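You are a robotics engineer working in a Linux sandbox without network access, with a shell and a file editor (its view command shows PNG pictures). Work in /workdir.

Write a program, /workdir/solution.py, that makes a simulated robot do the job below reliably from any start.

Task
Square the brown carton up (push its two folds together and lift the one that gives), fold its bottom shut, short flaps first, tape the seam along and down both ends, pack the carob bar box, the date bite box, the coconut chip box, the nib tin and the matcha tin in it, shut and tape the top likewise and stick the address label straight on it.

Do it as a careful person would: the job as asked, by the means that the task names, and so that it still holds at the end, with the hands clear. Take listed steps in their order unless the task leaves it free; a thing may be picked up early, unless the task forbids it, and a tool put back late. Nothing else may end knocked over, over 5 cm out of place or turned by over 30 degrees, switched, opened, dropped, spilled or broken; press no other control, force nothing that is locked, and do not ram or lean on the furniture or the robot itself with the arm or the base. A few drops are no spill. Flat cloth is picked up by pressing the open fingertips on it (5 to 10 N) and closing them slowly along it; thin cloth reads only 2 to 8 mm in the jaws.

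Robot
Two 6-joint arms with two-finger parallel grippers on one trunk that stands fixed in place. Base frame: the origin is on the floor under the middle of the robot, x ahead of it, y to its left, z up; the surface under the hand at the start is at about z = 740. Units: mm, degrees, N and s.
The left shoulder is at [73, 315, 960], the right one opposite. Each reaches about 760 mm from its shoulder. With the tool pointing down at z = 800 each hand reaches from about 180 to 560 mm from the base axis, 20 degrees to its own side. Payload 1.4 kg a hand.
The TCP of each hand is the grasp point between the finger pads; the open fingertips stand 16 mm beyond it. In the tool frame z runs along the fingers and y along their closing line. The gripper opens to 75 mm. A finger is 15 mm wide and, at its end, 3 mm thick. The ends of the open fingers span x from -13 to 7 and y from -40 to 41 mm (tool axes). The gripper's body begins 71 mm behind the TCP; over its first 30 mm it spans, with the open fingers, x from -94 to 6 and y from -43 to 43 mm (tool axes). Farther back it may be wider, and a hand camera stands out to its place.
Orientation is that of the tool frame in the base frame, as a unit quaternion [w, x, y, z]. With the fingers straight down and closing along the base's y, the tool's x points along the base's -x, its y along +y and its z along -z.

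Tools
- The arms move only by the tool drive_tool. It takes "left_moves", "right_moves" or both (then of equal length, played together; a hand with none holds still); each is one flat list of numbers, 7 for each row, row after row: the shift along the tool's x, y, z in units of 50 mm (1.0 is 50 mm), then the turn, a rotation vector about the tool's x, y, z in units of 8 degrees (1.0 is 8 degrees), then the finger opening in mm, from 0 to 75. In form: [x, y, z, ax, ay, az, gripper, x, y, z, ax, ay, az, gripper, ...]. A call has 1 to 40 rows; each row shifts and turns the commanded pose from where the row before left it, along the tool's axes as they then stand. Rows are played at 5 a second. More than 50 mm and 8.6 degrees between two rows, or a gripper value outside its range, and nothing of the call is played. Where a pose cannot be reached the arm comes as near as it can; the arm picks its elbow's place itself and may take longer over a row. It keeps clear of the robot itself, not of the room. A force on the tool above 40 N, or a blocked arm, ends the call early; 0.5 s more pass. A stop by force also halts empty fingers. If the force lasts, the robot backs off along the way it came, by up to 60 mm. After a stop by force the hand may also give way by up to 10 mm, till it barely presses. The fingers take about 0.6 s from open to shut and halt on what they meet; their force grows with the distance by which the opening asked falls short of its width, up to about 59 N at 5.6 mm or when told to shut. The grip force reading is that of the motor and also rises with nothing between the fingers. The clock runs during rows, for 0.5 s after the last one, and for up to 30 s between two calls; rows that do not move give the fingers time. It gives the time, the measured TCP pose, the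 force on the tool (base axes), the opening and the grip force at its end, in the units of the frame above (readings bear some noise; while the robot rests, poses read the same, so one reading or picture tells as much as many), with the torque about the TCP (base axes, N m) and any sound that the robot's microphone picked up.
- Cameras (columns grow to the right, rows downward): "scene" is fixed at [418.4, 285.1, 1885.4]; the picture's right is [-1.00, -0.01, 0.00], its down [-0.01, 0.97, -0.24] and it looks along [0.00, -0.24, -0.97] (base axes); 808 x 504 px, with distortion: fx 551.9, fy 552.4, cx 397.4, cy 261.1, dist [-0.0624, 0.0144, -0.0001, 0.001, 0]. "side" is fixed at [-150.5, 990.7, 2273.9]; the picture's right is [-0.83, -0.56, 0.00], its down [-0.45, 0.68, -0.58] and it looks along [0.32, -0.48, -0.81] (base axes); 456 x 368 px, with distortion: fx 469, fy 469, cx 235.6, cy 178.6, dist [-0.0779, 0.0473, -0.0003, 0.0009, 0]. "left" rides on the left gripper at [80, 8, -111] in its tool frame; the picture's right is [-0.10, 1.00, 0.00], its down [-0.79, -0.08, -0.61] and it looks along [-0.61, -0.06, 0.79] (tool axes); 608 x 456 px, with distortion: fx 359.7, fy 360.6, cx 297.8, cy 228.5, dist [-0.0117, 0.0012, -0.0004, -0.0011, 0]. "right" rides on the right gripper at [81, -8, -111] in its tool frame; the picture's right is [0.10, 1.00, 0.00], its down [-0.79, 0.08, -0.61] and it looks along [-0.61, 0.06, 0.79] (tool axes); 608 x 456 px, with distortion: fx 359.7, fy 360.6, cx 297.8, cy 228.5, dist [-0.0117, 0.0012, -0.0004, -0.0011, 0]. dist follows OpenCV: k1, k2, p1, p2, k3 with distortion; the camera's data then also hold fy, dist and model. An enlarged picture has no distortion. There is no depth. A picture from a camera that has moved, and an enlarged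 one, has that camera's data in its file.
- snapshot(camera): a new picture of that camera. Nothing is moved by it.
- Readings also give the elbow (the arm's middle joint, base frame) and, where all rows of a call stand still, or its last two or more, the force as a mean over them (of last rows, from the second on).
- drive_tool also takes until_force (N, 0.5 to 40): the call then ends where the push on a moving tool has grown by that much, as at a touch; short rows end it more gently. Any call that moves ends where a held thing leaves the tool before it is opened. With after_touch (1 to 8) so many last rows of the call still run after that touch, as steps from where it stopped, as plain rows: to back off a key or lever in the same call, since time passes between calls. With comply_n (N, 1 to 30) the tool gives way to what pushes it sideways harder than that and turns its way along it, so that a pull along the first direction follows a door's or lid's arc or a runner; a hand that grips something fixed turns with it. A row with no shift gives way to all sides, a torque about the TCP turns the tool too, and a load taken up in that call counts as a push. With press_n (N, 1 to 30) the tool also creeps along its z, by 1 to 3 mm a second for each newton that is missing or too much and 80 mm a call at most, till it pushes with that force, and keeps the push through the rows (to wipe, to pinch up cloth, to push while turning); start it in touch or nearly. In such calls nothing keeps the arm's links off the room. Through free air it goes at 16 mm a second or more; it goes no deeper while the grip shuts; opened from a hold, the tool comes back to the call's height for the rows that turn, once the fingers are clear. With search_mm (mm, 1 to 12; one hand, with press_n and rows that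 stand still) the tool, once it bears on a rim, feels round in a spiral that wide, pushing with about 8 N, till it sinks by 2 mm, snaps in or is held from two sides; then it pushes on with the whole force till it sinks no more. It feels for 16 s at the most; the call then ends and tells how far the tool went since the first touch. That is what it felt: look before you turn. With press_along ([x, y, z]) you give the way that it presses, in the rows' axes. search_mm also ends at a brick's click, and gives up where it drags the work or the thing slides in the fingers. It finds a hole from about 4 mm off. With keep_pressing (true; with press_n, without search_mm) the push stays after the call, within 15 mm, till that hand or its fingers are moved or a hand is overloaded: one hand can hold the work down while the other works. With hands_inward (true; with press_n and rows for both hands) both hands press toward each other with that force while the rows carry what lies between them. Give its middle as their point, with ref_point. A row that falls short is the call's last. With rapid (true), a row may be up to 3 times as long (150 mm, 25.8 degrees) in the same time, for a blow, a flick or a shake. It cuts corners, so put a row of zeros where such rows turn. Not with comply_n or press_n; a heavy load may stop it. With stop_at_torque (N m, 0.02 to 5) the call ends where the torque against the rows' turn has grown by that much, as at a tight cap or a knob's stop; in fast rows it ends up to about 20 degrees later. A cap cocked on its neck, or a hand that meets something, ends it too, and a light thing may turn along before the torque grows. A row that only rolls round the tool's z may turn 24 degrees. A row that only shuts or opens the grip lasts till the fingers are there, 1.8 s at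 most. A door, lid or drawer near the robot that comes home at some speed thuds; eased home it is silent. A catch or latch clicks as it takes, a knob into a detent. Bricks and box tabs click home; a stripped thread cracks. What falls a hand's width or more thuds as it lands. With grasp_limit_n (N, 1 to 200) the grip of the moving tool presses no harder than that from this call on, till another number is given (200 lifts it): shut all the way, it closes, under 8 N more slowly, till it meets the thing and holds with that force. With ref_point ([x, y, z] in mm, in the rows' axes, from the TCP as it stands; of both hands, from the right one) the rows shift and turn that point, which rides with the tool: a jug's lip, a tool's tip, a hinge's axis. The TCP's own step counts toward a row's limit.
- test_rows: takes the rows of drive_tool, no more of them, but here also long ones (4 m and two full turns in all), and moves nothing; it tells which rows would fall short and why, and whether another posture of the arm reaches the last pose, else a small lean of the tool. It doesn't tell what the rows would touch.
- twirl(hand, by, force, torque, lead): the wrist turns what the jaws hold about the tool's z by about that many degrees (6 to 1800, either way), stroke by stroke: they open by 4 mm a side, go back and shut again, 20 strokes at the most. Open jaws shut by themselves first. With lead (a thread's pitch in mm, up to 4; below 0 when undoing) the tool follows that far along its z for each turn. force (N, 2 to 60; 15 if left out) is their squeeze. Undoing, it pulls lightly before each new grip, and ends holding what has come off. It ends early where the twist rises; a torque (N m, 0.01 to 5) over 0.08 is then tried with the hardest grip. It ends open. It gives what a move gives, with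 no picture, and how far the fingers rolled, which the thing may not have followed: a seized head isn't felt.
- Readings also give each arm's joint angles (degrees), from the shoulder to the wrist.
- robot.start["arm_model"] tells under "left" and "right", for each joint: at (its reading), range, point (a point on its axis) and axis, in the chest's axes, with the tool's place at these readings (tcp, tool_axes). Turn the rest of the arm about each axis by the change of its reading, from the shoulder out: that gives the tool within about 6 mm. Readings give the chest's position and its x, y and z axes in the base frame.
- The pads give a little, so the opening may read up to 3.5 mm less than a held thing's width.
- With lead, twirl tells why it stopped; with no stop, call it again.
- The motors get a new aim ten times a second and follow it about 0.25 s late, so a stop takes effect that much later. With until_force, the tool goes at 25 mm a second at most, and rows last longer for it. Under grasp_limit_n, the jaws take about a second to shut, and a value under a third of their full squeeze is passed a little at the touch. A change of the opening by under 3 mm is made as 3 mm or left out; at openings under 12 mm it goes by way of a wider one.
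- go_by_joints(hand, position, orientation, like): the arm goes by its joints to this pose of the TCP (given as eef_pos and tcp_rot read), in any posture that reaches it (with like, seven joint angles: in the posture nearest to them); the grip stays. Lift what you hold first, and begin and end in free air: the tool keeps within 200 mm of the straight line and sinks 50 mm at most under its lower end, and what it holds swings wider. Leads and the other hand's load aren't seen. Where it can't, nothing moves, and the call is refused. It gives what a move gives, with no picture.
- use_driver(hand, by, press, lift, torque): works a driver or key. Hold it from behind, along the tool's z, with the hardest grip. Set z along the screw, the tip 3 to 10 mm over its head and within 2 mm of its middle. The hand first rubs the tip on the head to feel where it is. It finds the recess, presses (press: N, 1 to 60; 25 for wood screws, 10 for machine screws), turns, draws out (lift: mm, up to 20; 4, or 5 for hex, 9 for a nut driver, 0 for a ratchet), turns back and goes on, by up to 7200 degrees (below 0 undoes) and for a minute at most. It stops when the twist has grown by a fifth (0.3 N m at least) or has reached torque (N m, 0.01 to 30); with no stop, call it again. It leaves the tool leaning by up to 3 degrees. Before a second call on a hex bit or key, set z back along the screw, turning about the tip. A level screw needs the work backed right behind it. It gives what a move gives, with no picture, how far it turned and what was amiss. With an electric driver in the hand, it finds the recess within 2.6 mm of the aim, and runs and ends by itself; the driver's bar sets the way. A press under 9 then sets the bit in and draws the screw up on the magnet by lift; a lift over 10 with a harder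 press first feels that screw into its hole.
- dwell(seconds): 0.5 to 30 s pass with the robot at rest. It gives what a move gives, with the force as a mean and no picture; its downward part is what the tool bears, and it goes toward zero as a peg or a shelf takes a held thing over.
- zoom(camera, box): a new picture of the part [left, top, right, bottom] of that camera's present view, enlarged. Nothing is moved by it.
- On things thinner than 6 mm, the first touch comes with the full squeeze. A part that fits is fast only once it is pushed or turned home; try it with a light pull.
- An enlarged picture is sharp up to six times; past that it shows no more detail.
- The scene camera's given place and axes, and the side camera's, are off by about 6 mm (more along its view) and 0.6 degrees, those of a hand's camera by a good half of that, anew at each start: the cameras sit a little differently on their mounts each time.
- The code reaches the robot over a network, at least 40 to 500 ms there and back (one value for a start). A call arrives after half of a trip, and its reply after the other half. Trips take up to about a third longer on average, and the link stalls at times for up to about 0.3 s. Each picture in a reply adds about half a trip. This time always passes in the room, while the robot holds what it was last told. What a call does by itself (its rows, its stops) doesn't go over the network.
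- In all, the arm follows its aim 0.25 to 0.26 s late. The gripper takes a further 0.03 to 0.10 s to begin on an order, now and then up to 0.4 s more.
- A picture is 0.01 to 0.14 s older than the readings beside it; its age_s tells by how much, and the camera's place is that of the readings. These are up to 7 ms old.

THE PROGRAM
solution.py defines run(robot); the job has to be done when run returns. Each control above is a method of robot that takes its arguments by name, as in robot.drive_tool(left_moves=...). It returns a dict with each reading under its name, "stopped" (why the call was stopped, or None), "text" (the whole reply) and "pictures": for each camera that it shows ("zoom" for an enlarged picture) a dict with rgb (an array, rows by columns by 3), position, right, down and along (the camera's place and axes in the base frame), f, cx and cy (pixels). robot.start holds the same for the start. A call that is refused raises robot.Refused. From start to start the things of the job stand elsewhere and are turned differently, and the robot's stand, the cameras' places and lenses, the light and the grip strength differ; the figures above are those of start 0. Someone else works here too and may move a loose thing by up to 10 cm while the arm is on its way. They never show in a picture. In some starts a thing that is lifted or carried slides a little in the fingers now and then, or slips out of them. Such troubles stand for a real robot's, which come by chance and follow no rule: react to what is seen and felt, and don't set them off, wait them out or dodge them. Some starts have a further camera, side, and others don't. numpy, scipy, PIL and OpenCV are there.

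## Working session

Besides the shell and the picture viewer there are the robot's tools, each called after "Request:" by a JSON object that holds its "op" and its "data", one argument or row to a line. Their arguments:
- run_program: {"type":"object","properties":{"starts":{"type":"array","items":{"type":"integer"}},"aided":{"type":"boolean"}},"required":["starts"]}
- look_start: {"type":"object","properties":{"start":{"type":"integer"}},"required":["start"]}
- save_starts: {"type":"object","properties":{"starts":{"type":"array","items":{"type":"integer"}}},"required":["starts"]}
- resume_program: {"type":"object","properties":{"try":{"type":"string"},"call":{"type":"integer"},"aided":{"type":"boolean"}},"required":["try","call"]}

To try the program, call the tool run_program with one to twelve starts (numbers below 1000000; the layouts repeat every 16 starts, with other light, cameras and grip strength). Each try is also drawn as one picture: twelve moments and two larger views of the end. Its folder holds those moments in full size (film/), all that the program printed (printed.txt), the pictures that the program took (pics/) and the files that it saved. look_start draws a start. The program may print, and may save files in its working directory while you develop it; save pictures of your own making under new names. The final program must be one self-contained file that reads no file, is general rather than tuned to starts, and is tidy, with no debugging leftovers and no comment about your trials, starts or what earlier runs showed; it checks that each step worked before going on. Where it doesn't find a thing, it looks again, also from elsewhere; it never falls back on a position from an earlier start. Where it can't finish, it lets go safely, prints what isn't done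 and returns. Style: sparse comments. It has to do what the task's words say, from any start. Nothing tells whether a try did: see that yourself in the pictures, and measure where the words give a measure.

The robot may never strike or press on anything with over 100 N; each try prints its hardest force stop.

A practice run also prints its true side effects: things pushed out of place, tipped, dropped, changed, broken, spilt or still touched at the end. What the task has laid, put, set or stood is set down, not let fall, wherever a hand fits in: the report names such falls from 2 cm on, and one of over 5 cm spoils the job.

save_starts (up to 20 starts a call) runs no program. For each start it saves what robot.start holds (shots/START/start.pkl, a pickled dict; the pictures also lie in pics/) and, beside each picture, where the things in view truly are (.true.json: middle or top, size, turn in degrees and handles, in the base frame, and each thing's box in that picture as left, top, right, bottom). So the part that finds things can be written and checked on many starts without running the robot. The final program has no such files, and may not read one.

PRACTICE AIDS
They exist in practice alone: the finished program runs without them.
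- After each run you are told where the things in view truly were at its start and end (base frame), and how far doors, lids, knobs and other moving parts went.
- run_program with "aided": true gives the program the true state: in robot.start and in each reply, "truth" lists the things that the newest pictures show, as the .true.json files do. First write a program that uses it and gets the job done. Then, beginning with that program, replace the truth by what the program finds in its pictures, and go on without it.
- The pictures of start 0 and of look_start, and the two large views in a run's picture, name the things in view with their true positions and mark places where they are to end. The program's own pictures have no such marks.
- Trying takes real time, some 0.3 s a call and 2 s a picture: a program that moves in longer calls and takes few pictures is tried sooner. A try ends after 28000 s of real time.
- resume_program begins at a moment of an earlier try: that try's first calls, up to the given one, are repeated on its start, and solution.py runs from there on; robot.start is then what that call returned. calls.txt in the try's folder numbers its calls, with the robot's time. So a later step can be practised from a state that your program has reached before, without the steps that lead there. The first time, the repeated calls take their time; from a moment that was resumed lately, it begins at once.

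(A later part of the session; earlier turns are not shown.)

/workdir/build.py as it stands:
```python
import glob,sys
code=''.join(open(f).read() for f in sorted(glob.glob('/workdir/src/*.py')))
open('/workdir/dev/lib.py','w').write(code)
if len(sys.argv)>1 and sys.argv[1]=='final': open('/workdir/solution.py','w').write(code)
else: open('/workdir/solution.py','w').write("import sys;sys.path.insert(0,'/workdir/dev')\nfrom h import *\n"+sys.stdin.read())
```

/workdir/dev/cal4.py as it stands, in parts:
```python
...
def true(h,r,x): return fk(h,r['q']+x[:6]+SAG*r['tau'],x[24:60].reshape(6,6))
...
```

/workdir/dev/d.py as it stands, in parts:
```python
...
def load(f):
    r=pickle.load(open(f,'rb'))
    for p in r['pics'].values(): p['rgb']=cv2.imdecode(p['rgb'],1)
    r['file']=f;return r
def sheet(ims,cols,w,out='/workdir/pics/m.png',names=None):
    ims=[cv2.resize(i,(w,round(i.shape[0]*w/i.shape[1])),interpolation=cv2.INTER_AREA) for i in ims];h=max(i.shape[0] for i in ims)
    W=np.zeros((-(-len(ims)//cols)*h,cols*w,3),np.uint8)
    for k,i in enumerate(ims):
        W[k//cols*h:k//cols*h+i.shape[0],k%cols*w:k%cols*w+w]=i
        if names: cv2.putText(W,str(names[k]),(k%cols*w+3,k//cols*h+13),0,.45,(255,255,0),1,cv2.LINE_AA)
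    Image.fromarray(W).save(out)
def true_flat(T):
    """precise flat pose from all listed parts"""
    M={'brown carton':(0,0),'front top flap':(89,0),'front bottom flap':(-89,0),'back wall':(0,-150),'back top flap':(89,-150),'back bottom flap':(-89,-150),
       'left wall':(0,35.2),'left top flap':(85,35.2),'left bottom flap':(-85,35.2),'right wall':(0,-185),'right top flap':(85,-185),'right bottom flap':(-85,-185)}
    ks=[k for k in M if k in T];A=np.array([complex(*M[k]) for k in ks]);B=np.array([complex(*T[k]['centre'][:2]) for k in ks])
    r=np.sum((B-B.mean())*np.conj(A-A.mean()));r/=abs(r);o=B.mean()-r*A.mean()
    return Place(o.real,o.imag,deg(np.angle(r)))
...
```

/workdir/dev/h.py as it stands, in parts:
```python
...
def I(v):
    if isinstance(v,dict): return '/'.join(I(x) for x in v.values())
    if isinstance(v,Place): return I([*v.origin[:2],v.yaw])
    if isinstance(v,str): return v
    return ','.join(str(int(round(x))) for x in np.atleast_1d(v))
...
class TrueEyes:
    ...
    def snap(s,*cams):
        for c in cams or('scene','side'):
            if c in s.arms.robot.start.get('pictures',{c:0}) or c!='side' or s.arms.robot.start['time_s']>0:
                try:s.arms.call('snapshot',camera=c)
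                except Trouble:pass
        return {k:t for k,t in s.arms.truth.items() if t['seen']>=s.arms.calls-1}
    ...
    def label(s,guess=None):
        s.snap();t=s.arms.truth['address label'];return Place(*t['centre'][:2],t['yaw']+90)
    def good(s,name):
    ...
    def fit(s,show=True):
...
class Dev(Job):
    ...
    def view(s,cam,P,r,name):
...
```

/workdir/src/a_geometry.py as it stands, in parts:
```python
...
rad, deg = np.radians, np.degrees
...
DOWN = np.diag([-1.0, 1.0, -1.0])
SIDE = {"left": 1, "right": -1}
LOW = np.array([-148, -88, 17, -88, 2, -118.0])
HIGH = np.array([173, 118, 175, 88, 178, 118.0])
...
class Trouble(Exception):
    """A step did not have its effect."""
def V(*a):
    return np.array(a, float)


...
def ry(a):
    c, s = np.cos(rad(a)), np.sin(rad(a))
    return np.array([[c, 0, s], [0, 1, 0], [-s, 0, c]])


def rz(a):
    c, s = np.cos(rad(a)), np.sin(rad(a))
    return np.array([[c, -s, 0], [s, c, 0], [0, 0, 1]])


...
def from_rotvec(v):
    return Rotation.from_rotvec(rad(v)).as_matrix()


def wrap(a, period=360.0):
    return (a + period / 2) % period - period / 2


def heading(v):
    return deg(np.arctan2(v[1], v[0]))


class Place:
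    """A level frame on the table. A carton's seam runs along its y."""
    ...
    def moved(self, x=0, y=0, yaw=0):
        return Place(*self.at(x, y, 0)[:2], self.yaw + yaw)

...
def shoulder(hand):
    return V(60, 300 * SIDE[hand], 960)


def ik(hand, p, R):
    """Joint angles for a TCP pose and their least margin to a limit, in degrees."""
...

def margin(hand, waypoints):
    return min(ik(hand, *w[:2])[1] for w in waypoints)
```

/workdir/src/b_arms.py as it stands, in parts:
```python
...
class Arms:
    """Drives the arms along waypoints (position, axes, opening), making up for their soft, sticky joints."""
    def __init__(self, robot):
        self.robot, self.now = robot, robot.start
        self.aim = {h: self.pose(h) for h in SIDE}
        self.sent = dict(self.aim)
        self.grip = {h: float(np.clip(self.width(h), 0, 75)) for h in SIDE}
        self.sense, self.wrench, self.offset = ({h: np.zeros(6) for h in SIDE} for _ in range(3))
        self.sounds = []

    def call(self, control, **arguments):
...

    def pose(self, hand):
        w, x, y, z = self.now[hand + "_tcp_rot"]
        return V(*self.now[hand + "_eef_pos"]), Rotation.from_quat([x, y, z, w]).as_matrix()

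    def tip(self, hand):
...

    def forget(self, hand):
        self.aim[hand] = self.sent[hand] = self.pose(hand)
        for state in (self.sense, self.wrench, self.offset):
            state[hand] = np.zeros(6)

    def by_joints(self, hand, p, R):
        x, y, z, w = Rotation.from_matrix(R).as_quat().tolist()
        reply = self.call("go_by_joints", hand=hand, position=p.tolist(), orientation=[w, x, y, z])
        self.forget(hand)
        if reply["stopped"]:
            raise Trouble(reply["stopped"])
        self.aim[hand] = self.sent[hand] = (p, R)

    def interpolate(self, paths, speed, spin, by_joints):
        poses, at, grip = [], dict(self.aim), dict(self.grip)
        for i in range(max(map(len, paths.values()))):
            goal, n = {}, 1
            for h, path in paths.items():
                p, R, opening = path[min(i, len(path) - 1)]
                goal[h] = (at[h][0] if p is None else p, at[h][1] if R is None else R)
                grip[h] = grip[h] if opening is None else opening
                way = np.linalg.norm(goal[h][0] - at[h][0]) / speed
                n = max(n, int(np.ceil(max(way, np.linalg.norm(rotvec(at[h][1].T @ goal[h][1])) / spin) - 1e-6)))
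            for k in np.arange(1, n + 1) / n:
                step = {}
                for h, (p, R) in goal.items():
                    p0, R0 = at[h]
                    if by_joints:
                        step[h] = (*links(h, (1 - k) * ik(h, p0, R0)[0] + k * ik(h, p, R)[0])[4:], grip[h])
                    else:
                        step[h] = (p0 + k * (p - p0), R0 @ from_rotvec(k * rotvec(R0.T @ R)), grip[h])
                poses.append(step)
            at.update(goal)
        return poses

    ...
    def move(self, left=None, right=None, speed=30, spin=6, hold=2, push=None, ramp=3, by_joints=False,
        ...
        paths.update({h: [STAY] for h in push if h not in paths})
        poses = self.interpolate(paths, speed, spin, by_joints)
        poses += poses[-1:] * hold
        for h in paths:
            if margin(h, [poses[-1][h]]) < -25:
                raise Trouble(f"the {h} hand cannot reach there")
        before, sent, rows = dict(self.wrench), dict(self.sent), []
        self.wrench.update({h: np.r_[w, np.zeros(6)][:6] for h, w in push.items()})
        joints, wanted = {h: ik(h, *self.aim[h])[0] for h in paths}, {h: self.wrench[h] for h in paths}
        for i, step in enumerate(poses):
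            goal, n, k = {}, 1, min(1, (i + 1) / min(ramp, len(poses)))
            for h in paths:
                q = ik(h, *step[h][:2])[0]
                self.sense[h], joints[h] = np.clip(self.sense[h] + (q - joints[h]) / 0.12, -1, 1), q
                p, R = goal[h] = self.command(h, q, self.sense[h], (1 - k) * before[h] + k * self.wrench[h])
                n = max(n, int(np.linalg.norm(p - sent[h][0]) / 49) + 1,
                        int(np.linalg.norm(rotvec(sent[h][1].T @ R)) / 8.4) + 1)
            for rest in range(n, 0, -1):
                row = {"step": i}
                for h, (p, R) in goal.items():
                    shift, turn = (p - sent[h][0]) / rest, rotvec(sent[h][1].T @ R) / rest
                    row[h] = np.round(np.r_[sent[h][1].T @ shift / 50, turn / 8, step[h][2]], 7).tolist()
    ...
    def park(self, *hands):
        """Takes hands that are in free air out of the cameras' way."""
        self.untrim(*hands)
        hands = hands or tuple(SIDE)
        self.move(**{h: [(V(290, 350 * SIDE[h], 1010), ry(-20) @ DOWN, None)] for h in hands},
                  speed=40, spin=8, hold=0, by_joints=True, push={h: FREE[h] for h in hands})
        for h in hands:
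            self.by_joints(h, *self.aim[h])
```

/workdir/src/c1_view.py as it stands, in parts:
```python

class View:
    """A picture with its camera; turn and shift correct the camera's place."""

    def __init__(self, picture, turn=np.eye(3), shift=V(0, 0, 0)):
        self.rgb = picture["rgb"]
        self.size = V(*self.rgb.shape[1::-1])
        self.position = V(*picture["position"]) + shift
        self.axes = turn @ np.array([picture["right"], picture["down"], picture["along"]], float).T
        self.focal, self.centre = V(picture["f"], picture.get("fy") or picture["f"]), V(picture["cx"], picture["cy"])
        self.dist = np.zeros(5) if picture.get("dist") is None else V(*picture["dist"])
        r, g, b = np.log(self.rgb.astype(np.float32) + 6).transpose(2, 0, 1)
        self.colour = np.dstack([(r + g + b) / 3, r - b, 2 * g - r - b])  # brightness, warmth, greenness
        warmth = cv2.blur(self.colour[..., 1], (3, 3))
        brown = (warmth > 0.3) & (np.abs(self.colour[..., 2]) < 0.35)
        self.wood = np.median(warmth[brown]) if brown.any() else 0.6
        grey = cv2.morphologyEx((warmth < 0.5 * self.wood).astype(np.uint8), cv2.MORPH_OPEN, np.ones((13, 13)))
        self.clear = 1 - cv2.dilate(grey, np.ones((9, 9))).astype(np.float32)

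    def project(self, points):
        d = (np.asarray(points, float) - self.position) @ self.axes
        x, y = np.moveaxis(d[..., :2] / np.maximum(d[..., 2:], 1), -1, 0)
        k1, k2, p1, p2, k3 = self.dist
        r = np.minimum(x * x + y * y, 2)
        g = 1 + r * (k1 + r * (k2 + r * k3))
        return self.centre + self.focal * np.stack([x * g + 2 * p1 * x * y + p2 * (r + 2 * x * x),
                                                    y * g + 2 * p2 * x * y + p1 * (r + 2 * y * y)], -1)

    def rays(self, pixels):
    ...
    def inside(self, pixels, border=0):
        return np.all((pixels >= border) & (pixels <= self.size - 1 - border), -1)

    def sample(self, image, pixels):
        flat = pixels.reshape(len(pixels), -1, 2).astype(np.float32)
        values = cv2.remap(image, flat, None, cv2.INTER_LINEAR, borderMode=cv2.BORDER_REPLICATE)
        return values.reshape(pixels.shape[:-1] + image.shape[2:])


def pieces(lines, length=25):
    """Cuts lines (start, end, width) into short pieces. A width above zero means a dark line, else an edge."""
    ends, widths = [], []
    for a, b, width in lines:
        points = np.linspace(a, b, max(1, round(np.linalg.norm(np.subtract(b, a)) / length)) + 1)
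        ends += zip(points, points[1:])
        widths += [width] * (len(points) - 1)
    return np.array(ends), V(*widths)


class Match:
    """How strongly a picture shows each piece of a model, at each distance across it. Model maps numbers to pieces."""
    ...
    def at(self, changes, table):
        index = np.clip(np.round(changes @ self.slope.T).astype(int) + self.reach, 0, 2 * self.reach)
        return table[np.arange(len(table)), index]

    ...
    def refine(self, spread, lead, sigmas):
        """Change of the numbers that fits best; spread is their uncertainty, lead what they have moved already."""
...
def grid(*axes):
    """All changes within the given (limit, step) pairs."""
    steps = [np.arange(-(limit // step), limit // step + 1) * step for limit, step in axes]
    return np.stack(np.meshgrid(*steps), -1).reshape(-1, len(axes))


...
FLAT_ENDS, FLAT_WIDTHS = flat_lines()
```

View /workdir/pics/m.png

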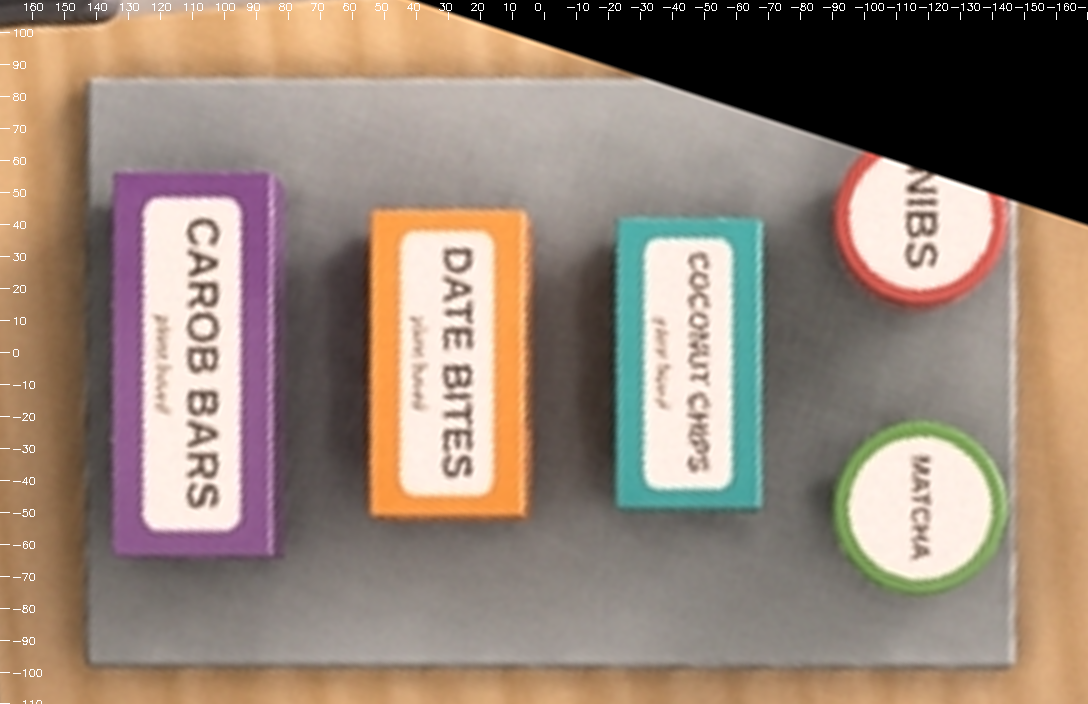

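```bash
cd /workdir && python - <<'E'
s=open('src/a_geometry.py').read()
s=s.replace('''def margin(hand, waypoints):''','''def sag(hand, q):
    """Degrees by which the links give under their own weight, unseen by the readings."""
    a, b, c, w, p, R = links(hand, q)
    pitch, centre = rz(-SIDE[hand] * q[0])[:, 1], p + R @ V(-25, 0, -110)
    lean = SIDE[hand] * np.cross(pitch, (c - w) / 74)
    terms = ((pitch, centre - a + 1.5 * ((b + c) / 2 - a)), (pitch, centre - b + 0.75 * (c - b)), (pitch, centre - c), (lean, centre - w))
    torque = [0.0098 * (axis[1] * lever[0] - axis[0] * lever[1]) for axis, lever in terms]
    return V(0, *torque, 0) * V(0, 0.08, 0.05, 0.6, 1.3, 0)


class Build:
    """How an arm departs from its readings: joint zeros, the base's shift and turn, the camera's shift and turn."""
    SPREAD = np.repeat([3, 3, 15, 2, 2.5, 0.3], 3)

    def __init__(self, hand, numbers=np.zeros(18)):
        self.hand, self.numbers, self.pivot = hand, numbers, shoulder(hand)
        self.zeros, self.shift, self.turn = numbers[:6], numbers[6:9], from_rotvec(numbers[9:12])
        self.camera_shift, self.camera_turn = numbers[12:15], from_rotvec(numbers[15:])

    def links(self, q):
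        *points, R = links(self.hand, q + self.zeros + sag(self.hand, q))
        return *(self.pivot + self.shift + (points - self.pivot) @ self.turn.T), self.turn @ R

    def joints(self, p, R):
        q = ik(self.hand, self.pivot + (p - self.shift - self.pivot) @ self.turn, self.turn.T @ R)[0] - self.zeros
        return q - sag(self.hand, q)

    def camera(self, q, position, axes):
        """True place of the hand's camera from the place that is given."""
        (p0, R0), (p, R) = links(self.hand, q)[4:], self.links(q)[4:]
        return p + R @ ((position - p0) @ R0 + self.camera_shift), R @ R0.T @ axes @ self.camera_turn


def margin(hand, waypoints):''')
open('src/a_geometry.py','w').write(s)

s=open('src/b_arms.py').read()
s=s.replace('''        self.aim = {h: self.pose(h) for h in SIDE}
        self.sent = dict(self.aim)
''','''        self.build = {h: Build(h) for h in SIDE}
        self.aim, self.sent = {h: self.pose(h) for h in SIDE}, {h: self.reading(h) for h in SIDE}
''')
s=s.replace('''    def pose(self, hand):
        w, x, y, z = self.now[hand + "_tcp_rot"]
        return V(*self.now[hand + "_eef_pos"]), Rotation.from_quat([x, y, z, w]).as_matrix()
''','''    def reading(self, hand):
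        w, x, y, z = self.now[hand + "_tcp_rot"]
        return V(*self.now[hand + "_eef_pos"]), Rotation.from_quat([x, y, z, w]).as_matrix()

    def joints(self, hand):
        return ik(hand, *self.reading(hand))[0]

    def pose(self, hand):
        return self.build[hand].links(self.joints(hand))[4:]
''')
a=s.index('    def forget(');b=s.index('    def interpolate(')
s=s[:a]+'''    def by_joints(self, hand, p, R):
        """Also makes sure that the robot's commanded pose is the one that later rows count from."""
        asked = links(hand, np.clip(self.build[hand].joints(p, R), LOW + 3, HIGH - 3))[4:]
        x, y, z, w = Rotation.from_matrix(asked[1]).as_quat().tolist()
        reply = self.call("go_by_joints", hand=hand, position=asked[0].tolist(), orientation=[w, x, y, z])
        for state in (self.sense, self.wrench, self.offset):
            state[hand] = np.zeros(6)
        self.aim[hand], self.sent[hand] = (self.pose(hand), self.reading(hand)) if reply["stopped"] else ((p, R), asked)
        if reply["stopped"]:
            raise Trouble(reply["stopped"])

'''+s[b:]
s=s.replace("joints, wanted = {h: ik(h, *self.aim[h])[0] for h in paths}","joints, wanted = {h: self.build[h].joints(*self.aim[h]) for h in paths}")
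s=s.replace("q = ik(h, *step[h][:2])[0]\n","q = self.build[h].joints(*step[h][:2])\n")
s=s.replace('''        self.sounds = []
''','''        self.sounds, self.rest = [], {h: (V(290, 350 * s, 1010), ry(-20) @ DOWN) for h, s in SIDE.items()}
''')
s=s.replace("[(V(290, 350 * SIDE[h], 1010), ry(-20) @ DOWN, None)]","[(*self.rest[h], None)]")
open('src/b_arms.py','w').write(s)

s=open('src/c1_view.py').read()
a=s.index('class View:');b=s.index('    def project(')
s=s[:a]+'''class View:
    """A picture with its camera."""

    def __init__(self, picture):
        self.rgb = picture["rgb"]
        self.size = V(*self.rgb.shape[1::-1])
        self.position, self.axes = V(*picture["position"]), V(picture["right"], picture["down"], picture["along"]).T
        self.focal, self.centre = V(picture["f"], picture.get("fy") or picture["f"]), V(picture["cx"], picture["cy"])
        self.dist = np.zeros(5) if picture.get("dist") is None else V(*picture["dist"])
        r, g, b = np.log(self.rgb.astype(np.float32) + 6).transpose(2, 0, 1)
        self.colour = np.dstack([(r + g + b) / 3, r - b, 2 * g - r - b])  # brightness, warmth, greenness
        warmth, greenness = cv2.blur(self.colour[..., 1:], (3, 3)).transpose(2, 0, 1)
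        brown = (warmth > 0.3) & (np.abs(greenness) < 0.35)
        self.wood = np.median(warmth[brown]) if brown.any() else 0.6
        self.brown = (warmth > 0.5 * self.wood) & (np.abs(greenness - 0.1) < 0.4)
        grey = cv2.morphologyEx((warmth < 0.5 * self.wood).astype(np.uint8), cv2.MORPH_OPEN, np.ones((13, 13)))
        self.clear = 1 - cv2.dilate(grey, np.ones((9, 9))).astype(np.float32)  # away from grey things
        self.open = np.ones_like(self.clear)  # not behind the robot

'''+s[b:]
s=s.replace('''

def pieces(''','''
    def cover(self, chain, opening, own=False):
        """Marks what an arm hides; of its own arm a hand's camera sees only the gripper."""
        *points, p, R = chain
        w = opening / 2
        solids = [[(x, s * y, z) for xs, ys, z in (((-9, 8), (w - 1, w + 5), 18), ((-94, 8), (w - 3, w + 30), -68)) for x in xs for y in ys]
                  for s in (1, -1)] + [[(x, y, z) for x in (-94, 10) for y in (-48, 48) for z in (-68, -95)]]
        for solid in solids:
            corners = p + V(*solid) @ R.T
            if own or self.scale(corners).max() < 5:
                outline = np.clip(self.project(corners), -3000, 3000).astype(np.int32)
                cv2.fillConvexPoly(self.open, cv2.convexHull(outline), 0)
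        for centre, radius in [] if own else spheres(chain):
            if self.scale(centre) < 5:
                u, v = np.clip(self.project(centre), -3000, 3000)
                cv2.circle(self.open, (int(u), int(v)), int(radius * self.scale(centre)), 0, -1)
        self.clear *= self.open

    def hue(self, angle, least=0.15):
        """How strongly each pixel has the colour that lies at this angle from warm towards green."""
        along, across = (self.colour[..., 1:] @ rz(angle)[:2, :2].astype(np.float32)).transpose(2, 0, 1)
        return np.clip((along - np.abs(across) - least) / 0.35, 0, 1)

    def plan(self, image, centre, half, step):
        """The image as it lies on the level plane through centre; rows run along y, columns along x."""
        ticks = np.arange(-(half // step), half // step + 1) * step
        pixels = self.project(centre + np.stack([*np.meshgrid(ticks, ticks), np.zeros((len(ticks),) * 2)], -1))
        blur = max(1, round(step * self.scale(centre)))
        return self.sample(cv2.blur(image, (blur | 1, blur | 1)), pixels), self.sample(self.open, pixels) * self.inside(pixels)


def spheres(chain):
    a, b, c, w, p, R = chain
    stations = (a, b, c, w, p + R @ V(-44, 0, -105))
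    return [(point, 48) for line in zip(stations, stations[1:]) for point in np.linspace(*line, 8)] + [
        (p + R @ V(x, 0, -115), 22) for x in (20, 50, 80)]


def block(xs, ys, zs):
    return V(*[(x, y, z) for x in xs for y in ys for z in zs])


def drum(x, y, radius, zs):
    return V(*[(x + radius * np.cos(a), y + radius * np.sin(a), z) for a in rad(np.arange(0, 360, 15)) for z in zs])


class Pattern:
    """Convex solids that stand out in an image, less their holes, which do not; both within the outline count."""

    def __init__(self, solids, holes=(), border=6):
        self.solids, self.holes, self.border = solids, holes, border
        corners = np.vstack(solids)
        self.height, self.radius = corners[:, 2].max(), np.hypot(*corners[:, :2].T).max() + border

    def stencil(self, view, place, step):
        centre, outlines = place.at(0, 0, self.height), []
        for solid in (*self.solids, *self.holes):
            ray = place.origin + solid @ place.axes.T - view.position
            outlines.append((view.position + ray * (centre[2] - view.position[2]) / ray[:, 2:] - centre)[:, :2] / step)
        n = int(min(max(np.abs(o).max() for o in outlines) + self.border / step + 2, 2 * self.radius / step))
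        inner = np.zeros((2 * n + 1,) * 2, np.uint8)
        for i, outline in enumerate(outlines):
            hull = cv2.convexHull(np.round((outline + n) * 8).astype(np.int32))
            cv2.fillConvexPoly(inner, hull, 1 if i < len(self.solids) else 2, shift=3)
        near = cv2.distanceTransform((inner == 0).astype(np.uint8), cv2.DIST_L2, 3) <= self.border / step
        return (inner == 1).astype(np.float32), (near & (inner != 1)).astype(np.float32)

    def search(self, view, image, guess, radius, turns, step):
        """Best place within radius of the guess, and its contrast from 0 to 1."""
        values, known = view.plan(image, guess.at(0, 0, self.height), radius + 1.3 * self.radius, step)
        known = known.astype(np.float32)
        n, k, best = len(known) // 2, int(radius // step), (-9, guess)
        window = (slice(n - k, n + k + 1),) * 2
        for turn in turns:
            means = []
            for zone, unseen in zip(self.stencil(view, guess.moved(yaw=turn), step), (0.45, 0.4)):
                total, seen = (cv2.filter2D(a, -1, zone / zone.sum(), borderType=cv2.BORDER_CONSTANT)[window]
                               for a in (values * known, known))
                means.append((total + 0.3 * unseen * (1 - seen)) / (seen + 0.3 * (1 - seen)))
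            score = means[0] - means[1]
            row, column = np.unravel_index(np.argmax(score), score.shape)
            if score[row, column] > best[0]:
                best = score[row, column], Place(*guess.origin[:2] + step * V(column - k, row - k), guess.yaw + turn)
        return best[::-1]

    def find(self, view, image, guess, radius, degrees):
        for radius, degrees, step, pitch in ((radius, degrees, 2 if radius < 200 else 3, 200 / self.radius),
                                             (12, min(degrees, 7), 1, 70 / self.radius)):
            guess, score = self.search(view, image, guess, radius, grid((degrees, pitch))[:, 0], step)
        return guess, score


def pieces(''')
open('src/c1_view.py','w').write(s)
E
cat > src/c2_eyes.py <<'E'

TALL, SHORT = 179.0, 106.0  # height of the shut end, bottom up and bottom down
BOARD = 8
# Width, length and height of the goods, and their hues
GOODS = {"carob bar box": ((50, 120, 32), -90), "date bite box": ((48, 95, 36), 14), "coconut chip box": ((45, 90, 36), 132),
         "nib tin": ((54, 54, 38), -36), "matcha tin": ((54, 54, 38), 72)}
RED = -38
GUN = Pattern([drum(37, 8.5, 36, [57]), block((-152, -23), (-28.5, -6.5), (22, 52))])
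LABEL = Pattern([block((-57, 57), (-38, 38), [75])], border=12)
SLOTS = Pattern([block((51 * s, 122 * s), (-3, 3), [12]) for s in (1, -1)])


def good_pattern(name):
    w, l, h = GOODS[name][0]
    zs = (BOARD + 4, BOARD + h)
    if w == l:
        return Pattern([drum(0, 0, w / 2, zs)], [drum(0, 0, 0.41 * w, zs[1:])])
    return Pattern([block((-w / 2, w / 2), (-l / 2, l / 2), zs)], [block((-0.3 * w, 0.3 * w), (-0.43 * l, 0.43 * l), zs[1:])])


def see_good(view, name, guess, radius):
    (w, l, _), hue = GOODS[name]
    least = 1.15 * view.wood if 0 < hue < 30 else 0.15
    place, score = good_pattern(name).find(view, view.hue(hue, least), guess, radius, 0 if w == l else 90 if radius > 60 else 25)
    return Place(*place.origin[:2], wrap(place.yaw - 90, 180) + 90), score


def see_gun(view, guess, radius):
    place, score = GUN.find(view, view.hue(RED, 0.3), guess, radius, 180 if radius > 200 else 35)
    return Place(*place.origin[:2], wrap(place.yaw)), score


def see_label(view, guess, radius):
    """The label's x points from its overhanging end to the feeder."""
    light = cv2.morphologyEx(view.colour[..., 0], cv2.MORPH_CLOSE, np.ones((int(4 * view.scale(guess.origin)) | 1,) * 2))
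    level = np.median(light[view.brown]) if view.brown.any() else np.median(light)
    white = np.clip((light - level + 0.5) / 0.6, 0, 1) * np.clip((0.8 * view.wood - np.abs(view.colour[..., 1])) / 0.12, 0, 1)
    place, score = LABEL.find(view, white.astype(np.float32), guess, radius, 90 if radius > 60 else 20)
    away = heading(place.origin - shoulder("right"))
    return Place(*place.origin[:2], wrap(place.yaw - away, 180) + away), score


def fit_flat(view, guess, radius, degrees, scaled=False):
    """Place of the flat carton, how well it shows, and by what share it looks too large."""
    def model(n):
        return guess.at(n[0], n[1], 0) + FLAT_ENDS * (1 + n[3] / 100) @ rz(guess.yaw + n[2]).T

    scale, n = view.scale(guess.origin), np.zeros(4)
    coarse = Match(view, model, FLAT_WIDTHS, n, int(scale * (1.5 * radius + 5 * degrees)) + 8)
    n = coarse.best(grid((radius, 2), (radius, 2), (degrees, 0.7), (0, 1)), 2 * scale)
    for sigmas in ((4, 3, 3, 2), (2, 1.5, 1.5)):
        n = n + Match(view, model, FLAT_WIDTHS, n, 12).refine(V(20, 20, 5, 2 if scaled else 0.01), n * V(0, 0, 0, 1), sigmas)
    return guess.moved(*n[:3]), Match(view, model, FLAT_WIDTHS, n, 6).score(), n[3] / 100


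def find_flat(view, guess, radius):
    light, size = view.colour[..., 0], int(12 * view.scale(guess.origin)) | 1
    dark = cv2.morphologyEx(light, cv2.MORPH_BLACKHAT, np.ones((size, size)))
    among_card = cv2.blur(view.brown.astype(np.float32), (3 * size, 3 * size)) > 0.6
    slots = SLOTS.find(view, np.clip(dark / 0.8, 0, 1) * among_card, guess, radius, 90)[0]
    place, score, _ = max((fit_flat(view, slots.moved(yaw=turn).moved(y=40), 10, 2) for turn in (0, 180)), key=lambda fit: fit[1])
    return Place(*place.origin[:2], wrap(place.yaw)), score
E
echo | python build.py
cat > dev/t1.py <<'E'
from d import *
import json,time
ims=[]
for s in range(16):
    S=pickle.load(open(f'shots/{s}/start.pkl','rb'));v=View(S['pictures']['scene']);T=json.load(open(glob.glob(f'shots/{s}/pics/*scene.true.json')[0]));T=T if isinstance(T,list) else T.get('things',T)
    T={t['name'].replace('brown carton ',''):t for t in T}
    class R: start=S
    a=Arms(R)
    for h in SIDE: v.cover(a.build[h].links(a.joints(h)),75)
    t0=time.time();G=Place(450,-100,0);out=[]
    p,sc=find_flat(v,G,550);F=true_flat(T);out.append(f'flat {I(p.origin[:2]-F.origin[:2])},{I(wrap(p.yaw-F.yaw))} {sc:.2f}');off=p.origin-F.origin
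    for n in GOODS:
        p,sc=see_good(v,n,G,550);out.append((I((p.origin-off-T[n]['centre'])[:2]) if n in T else '?')+f' {sc:.2f}')
    p,sc=see_gun(v,G,550);out.append(f'gun {I(p)} {sc:.2f}')
    p,sc=see_label(v,G,700);t=T['address label'];out.append(f"lab {I((p.origin-off-t['centre'])[:2])},{I(wrap(p.yaw-t['yaw']-90))} {sc:.2f}")
    print(s,' | '.join(out),'%.0fs'%(time.time()-t0))
    if s in(1,6,11,14): ims.append((v.rgb*(0.5+0.5*v.open[...,None])+V(60,0,0)*(1-v.open[...,None])).astype(np.uint8))
    if s in(6,11):
        v=View(S['pictures']['left']);v.cover(a.build['left'].links(a.joints('left')),75,True);ims.append((v.rgb*(0.5+0.5*v.open[...,None])+V(60,0,0)*(1-v.open[...,None])).astype(np.uint8))
sheet(ims,3,520)
E
python dev/t1.py
```

```text
0 flat 15,6,0 0.78 | -1,0 0.83 | -2,0 0.70 | 0,1 0.80 | 1,2 0.81 | 1,1 0.75 | gun 463,-349,-5 0.84 | lab 1,-3,-1 0.83 28s
1 flat -1,12,0 0.81 | 1,-2 0.68 | 1,-3 0.66 | 1,-3 0.66 | -198,-739 0.34 | 0,-2 0.63 | gun 390,-322,14 0.48 | lab -4,2,0 0.86 29s
2 flat -3,2,0 0.78 | 1,-1 0.79 | 1,-2 0.64 | 1,-2 0.68 | 0,-1 0.81 | -1,-1 0.71 | gun 512,-345,-12 0.80 | lab 0,1,1 0.86 30s
3 flat -5,3,0 0.73 | 1,1 0.78 | 3,0 0.63 | 3,0 0.68 | 2,0 0.79 | 2,0 0.62 | gun 507,-318,12 0.84 | lab -1,-3,0 0.83 31s
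4 flat 12,-4,0 0.74 | -4,-1 0.87 | -5,0 0.66 | -3,1 0.86 | -3,3 0.84 | -2,1 0.73 | gun 481,-512,-2 0.67 | lab 3,-2,0 0.86 32s
5 flat 1,-6,0 0.76 | -10,4 0.28 | -6,6 0.33 | -5,6 0.77 | -5,9 0.75 | -4,7 0.65 | gun 368,-368,7 0.79 | lab 6,0,0 0.61 32s
6 flat -6,9,0 0.78 | 2,1 0.77 | 3,2 0.48 | 2,0 0.59 | 2,0 0.66 | 2,0 0.65 | gun 381,-303,-52 0.71 | lab -3,-1,-1 0.88 32s
7 flat -9,3,0 0.76 | 2,-4 0.78 | 93,-668 0.39 | 1,-5 0.64 | 2,-6 0.63 | 1,-5 0.55 | gun 449,-424,-7 0.86 | lab -9,2,0 0.88 32s
8 flat -6,-9,0 0.75 | -1,2 0.71 | -2,1 0.25 | -1,1 0.79 | 1,2 0.68 | 0,1 0.70 | gun 489,-432,30 0.84 | lab 1,-3,1 0.79 32s
9 flat 17,-2,1 0.79 | 0,3 0.74 | 1,3 0.58 | 3,2 0.67 | 4,2 0.75 | 3,1 0.55 | gun 466,-461,21 0.79 | lab 3,-10,1 0.79 32s
10 flat 4,12,0 0.80 | -1,2 0.74 | -1,3 0.57 | 0,3 0.63 | -17,-723 0.38 | 1,3 0.63 | gun 361,-380,10 0.35 | lab 5,-3,1 0.81 33s
11 flat 2,-6,1 0.76 | -1,0 0.71 | -407,453 0.15 | -1,1 0.58 | 0,2 0.74 | 0,2 0.69 | gun -41,-484,-30 0.39 | lab 2,-3,0 0.87 33s
12 flat -5,6,0 0.80 | -3,-2 0.86 | -4,-2 0.55 | -2,-2 0.85 | -3,-2 0.82 | -2,-2 0.76 | gun 382,-506,7 0.84 | lab -1,3,1 0.90 30s
13 flat -2,-6,0 0.76 | -2,5 0.88 | 0,4 0.73 | 1,5 0.87 | 1,5 0.84 | 1,4 0.81 | gun 456,-465,-3 0.82 | lab 2,-6,1 0.81 30s
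14 flat -7,0,1 0.74 | -2,1 0.72 | -3,1 0.50 | -1,2 0.61 | -2,3 0.67 | -2,4 0.53 | gun -42,-613,-24 0.51 | lab -174,57,-117 0.62 30s
15 flat 4,-17,0 0.78 | 0,-2 0.75 | -1,-1 0.49 | 0,-2 0.80 | -1,-1 0.80 | -1,0 0.76 | gun 455,-347,8 0.87 | lab -375,94,105 0.65 29s
```

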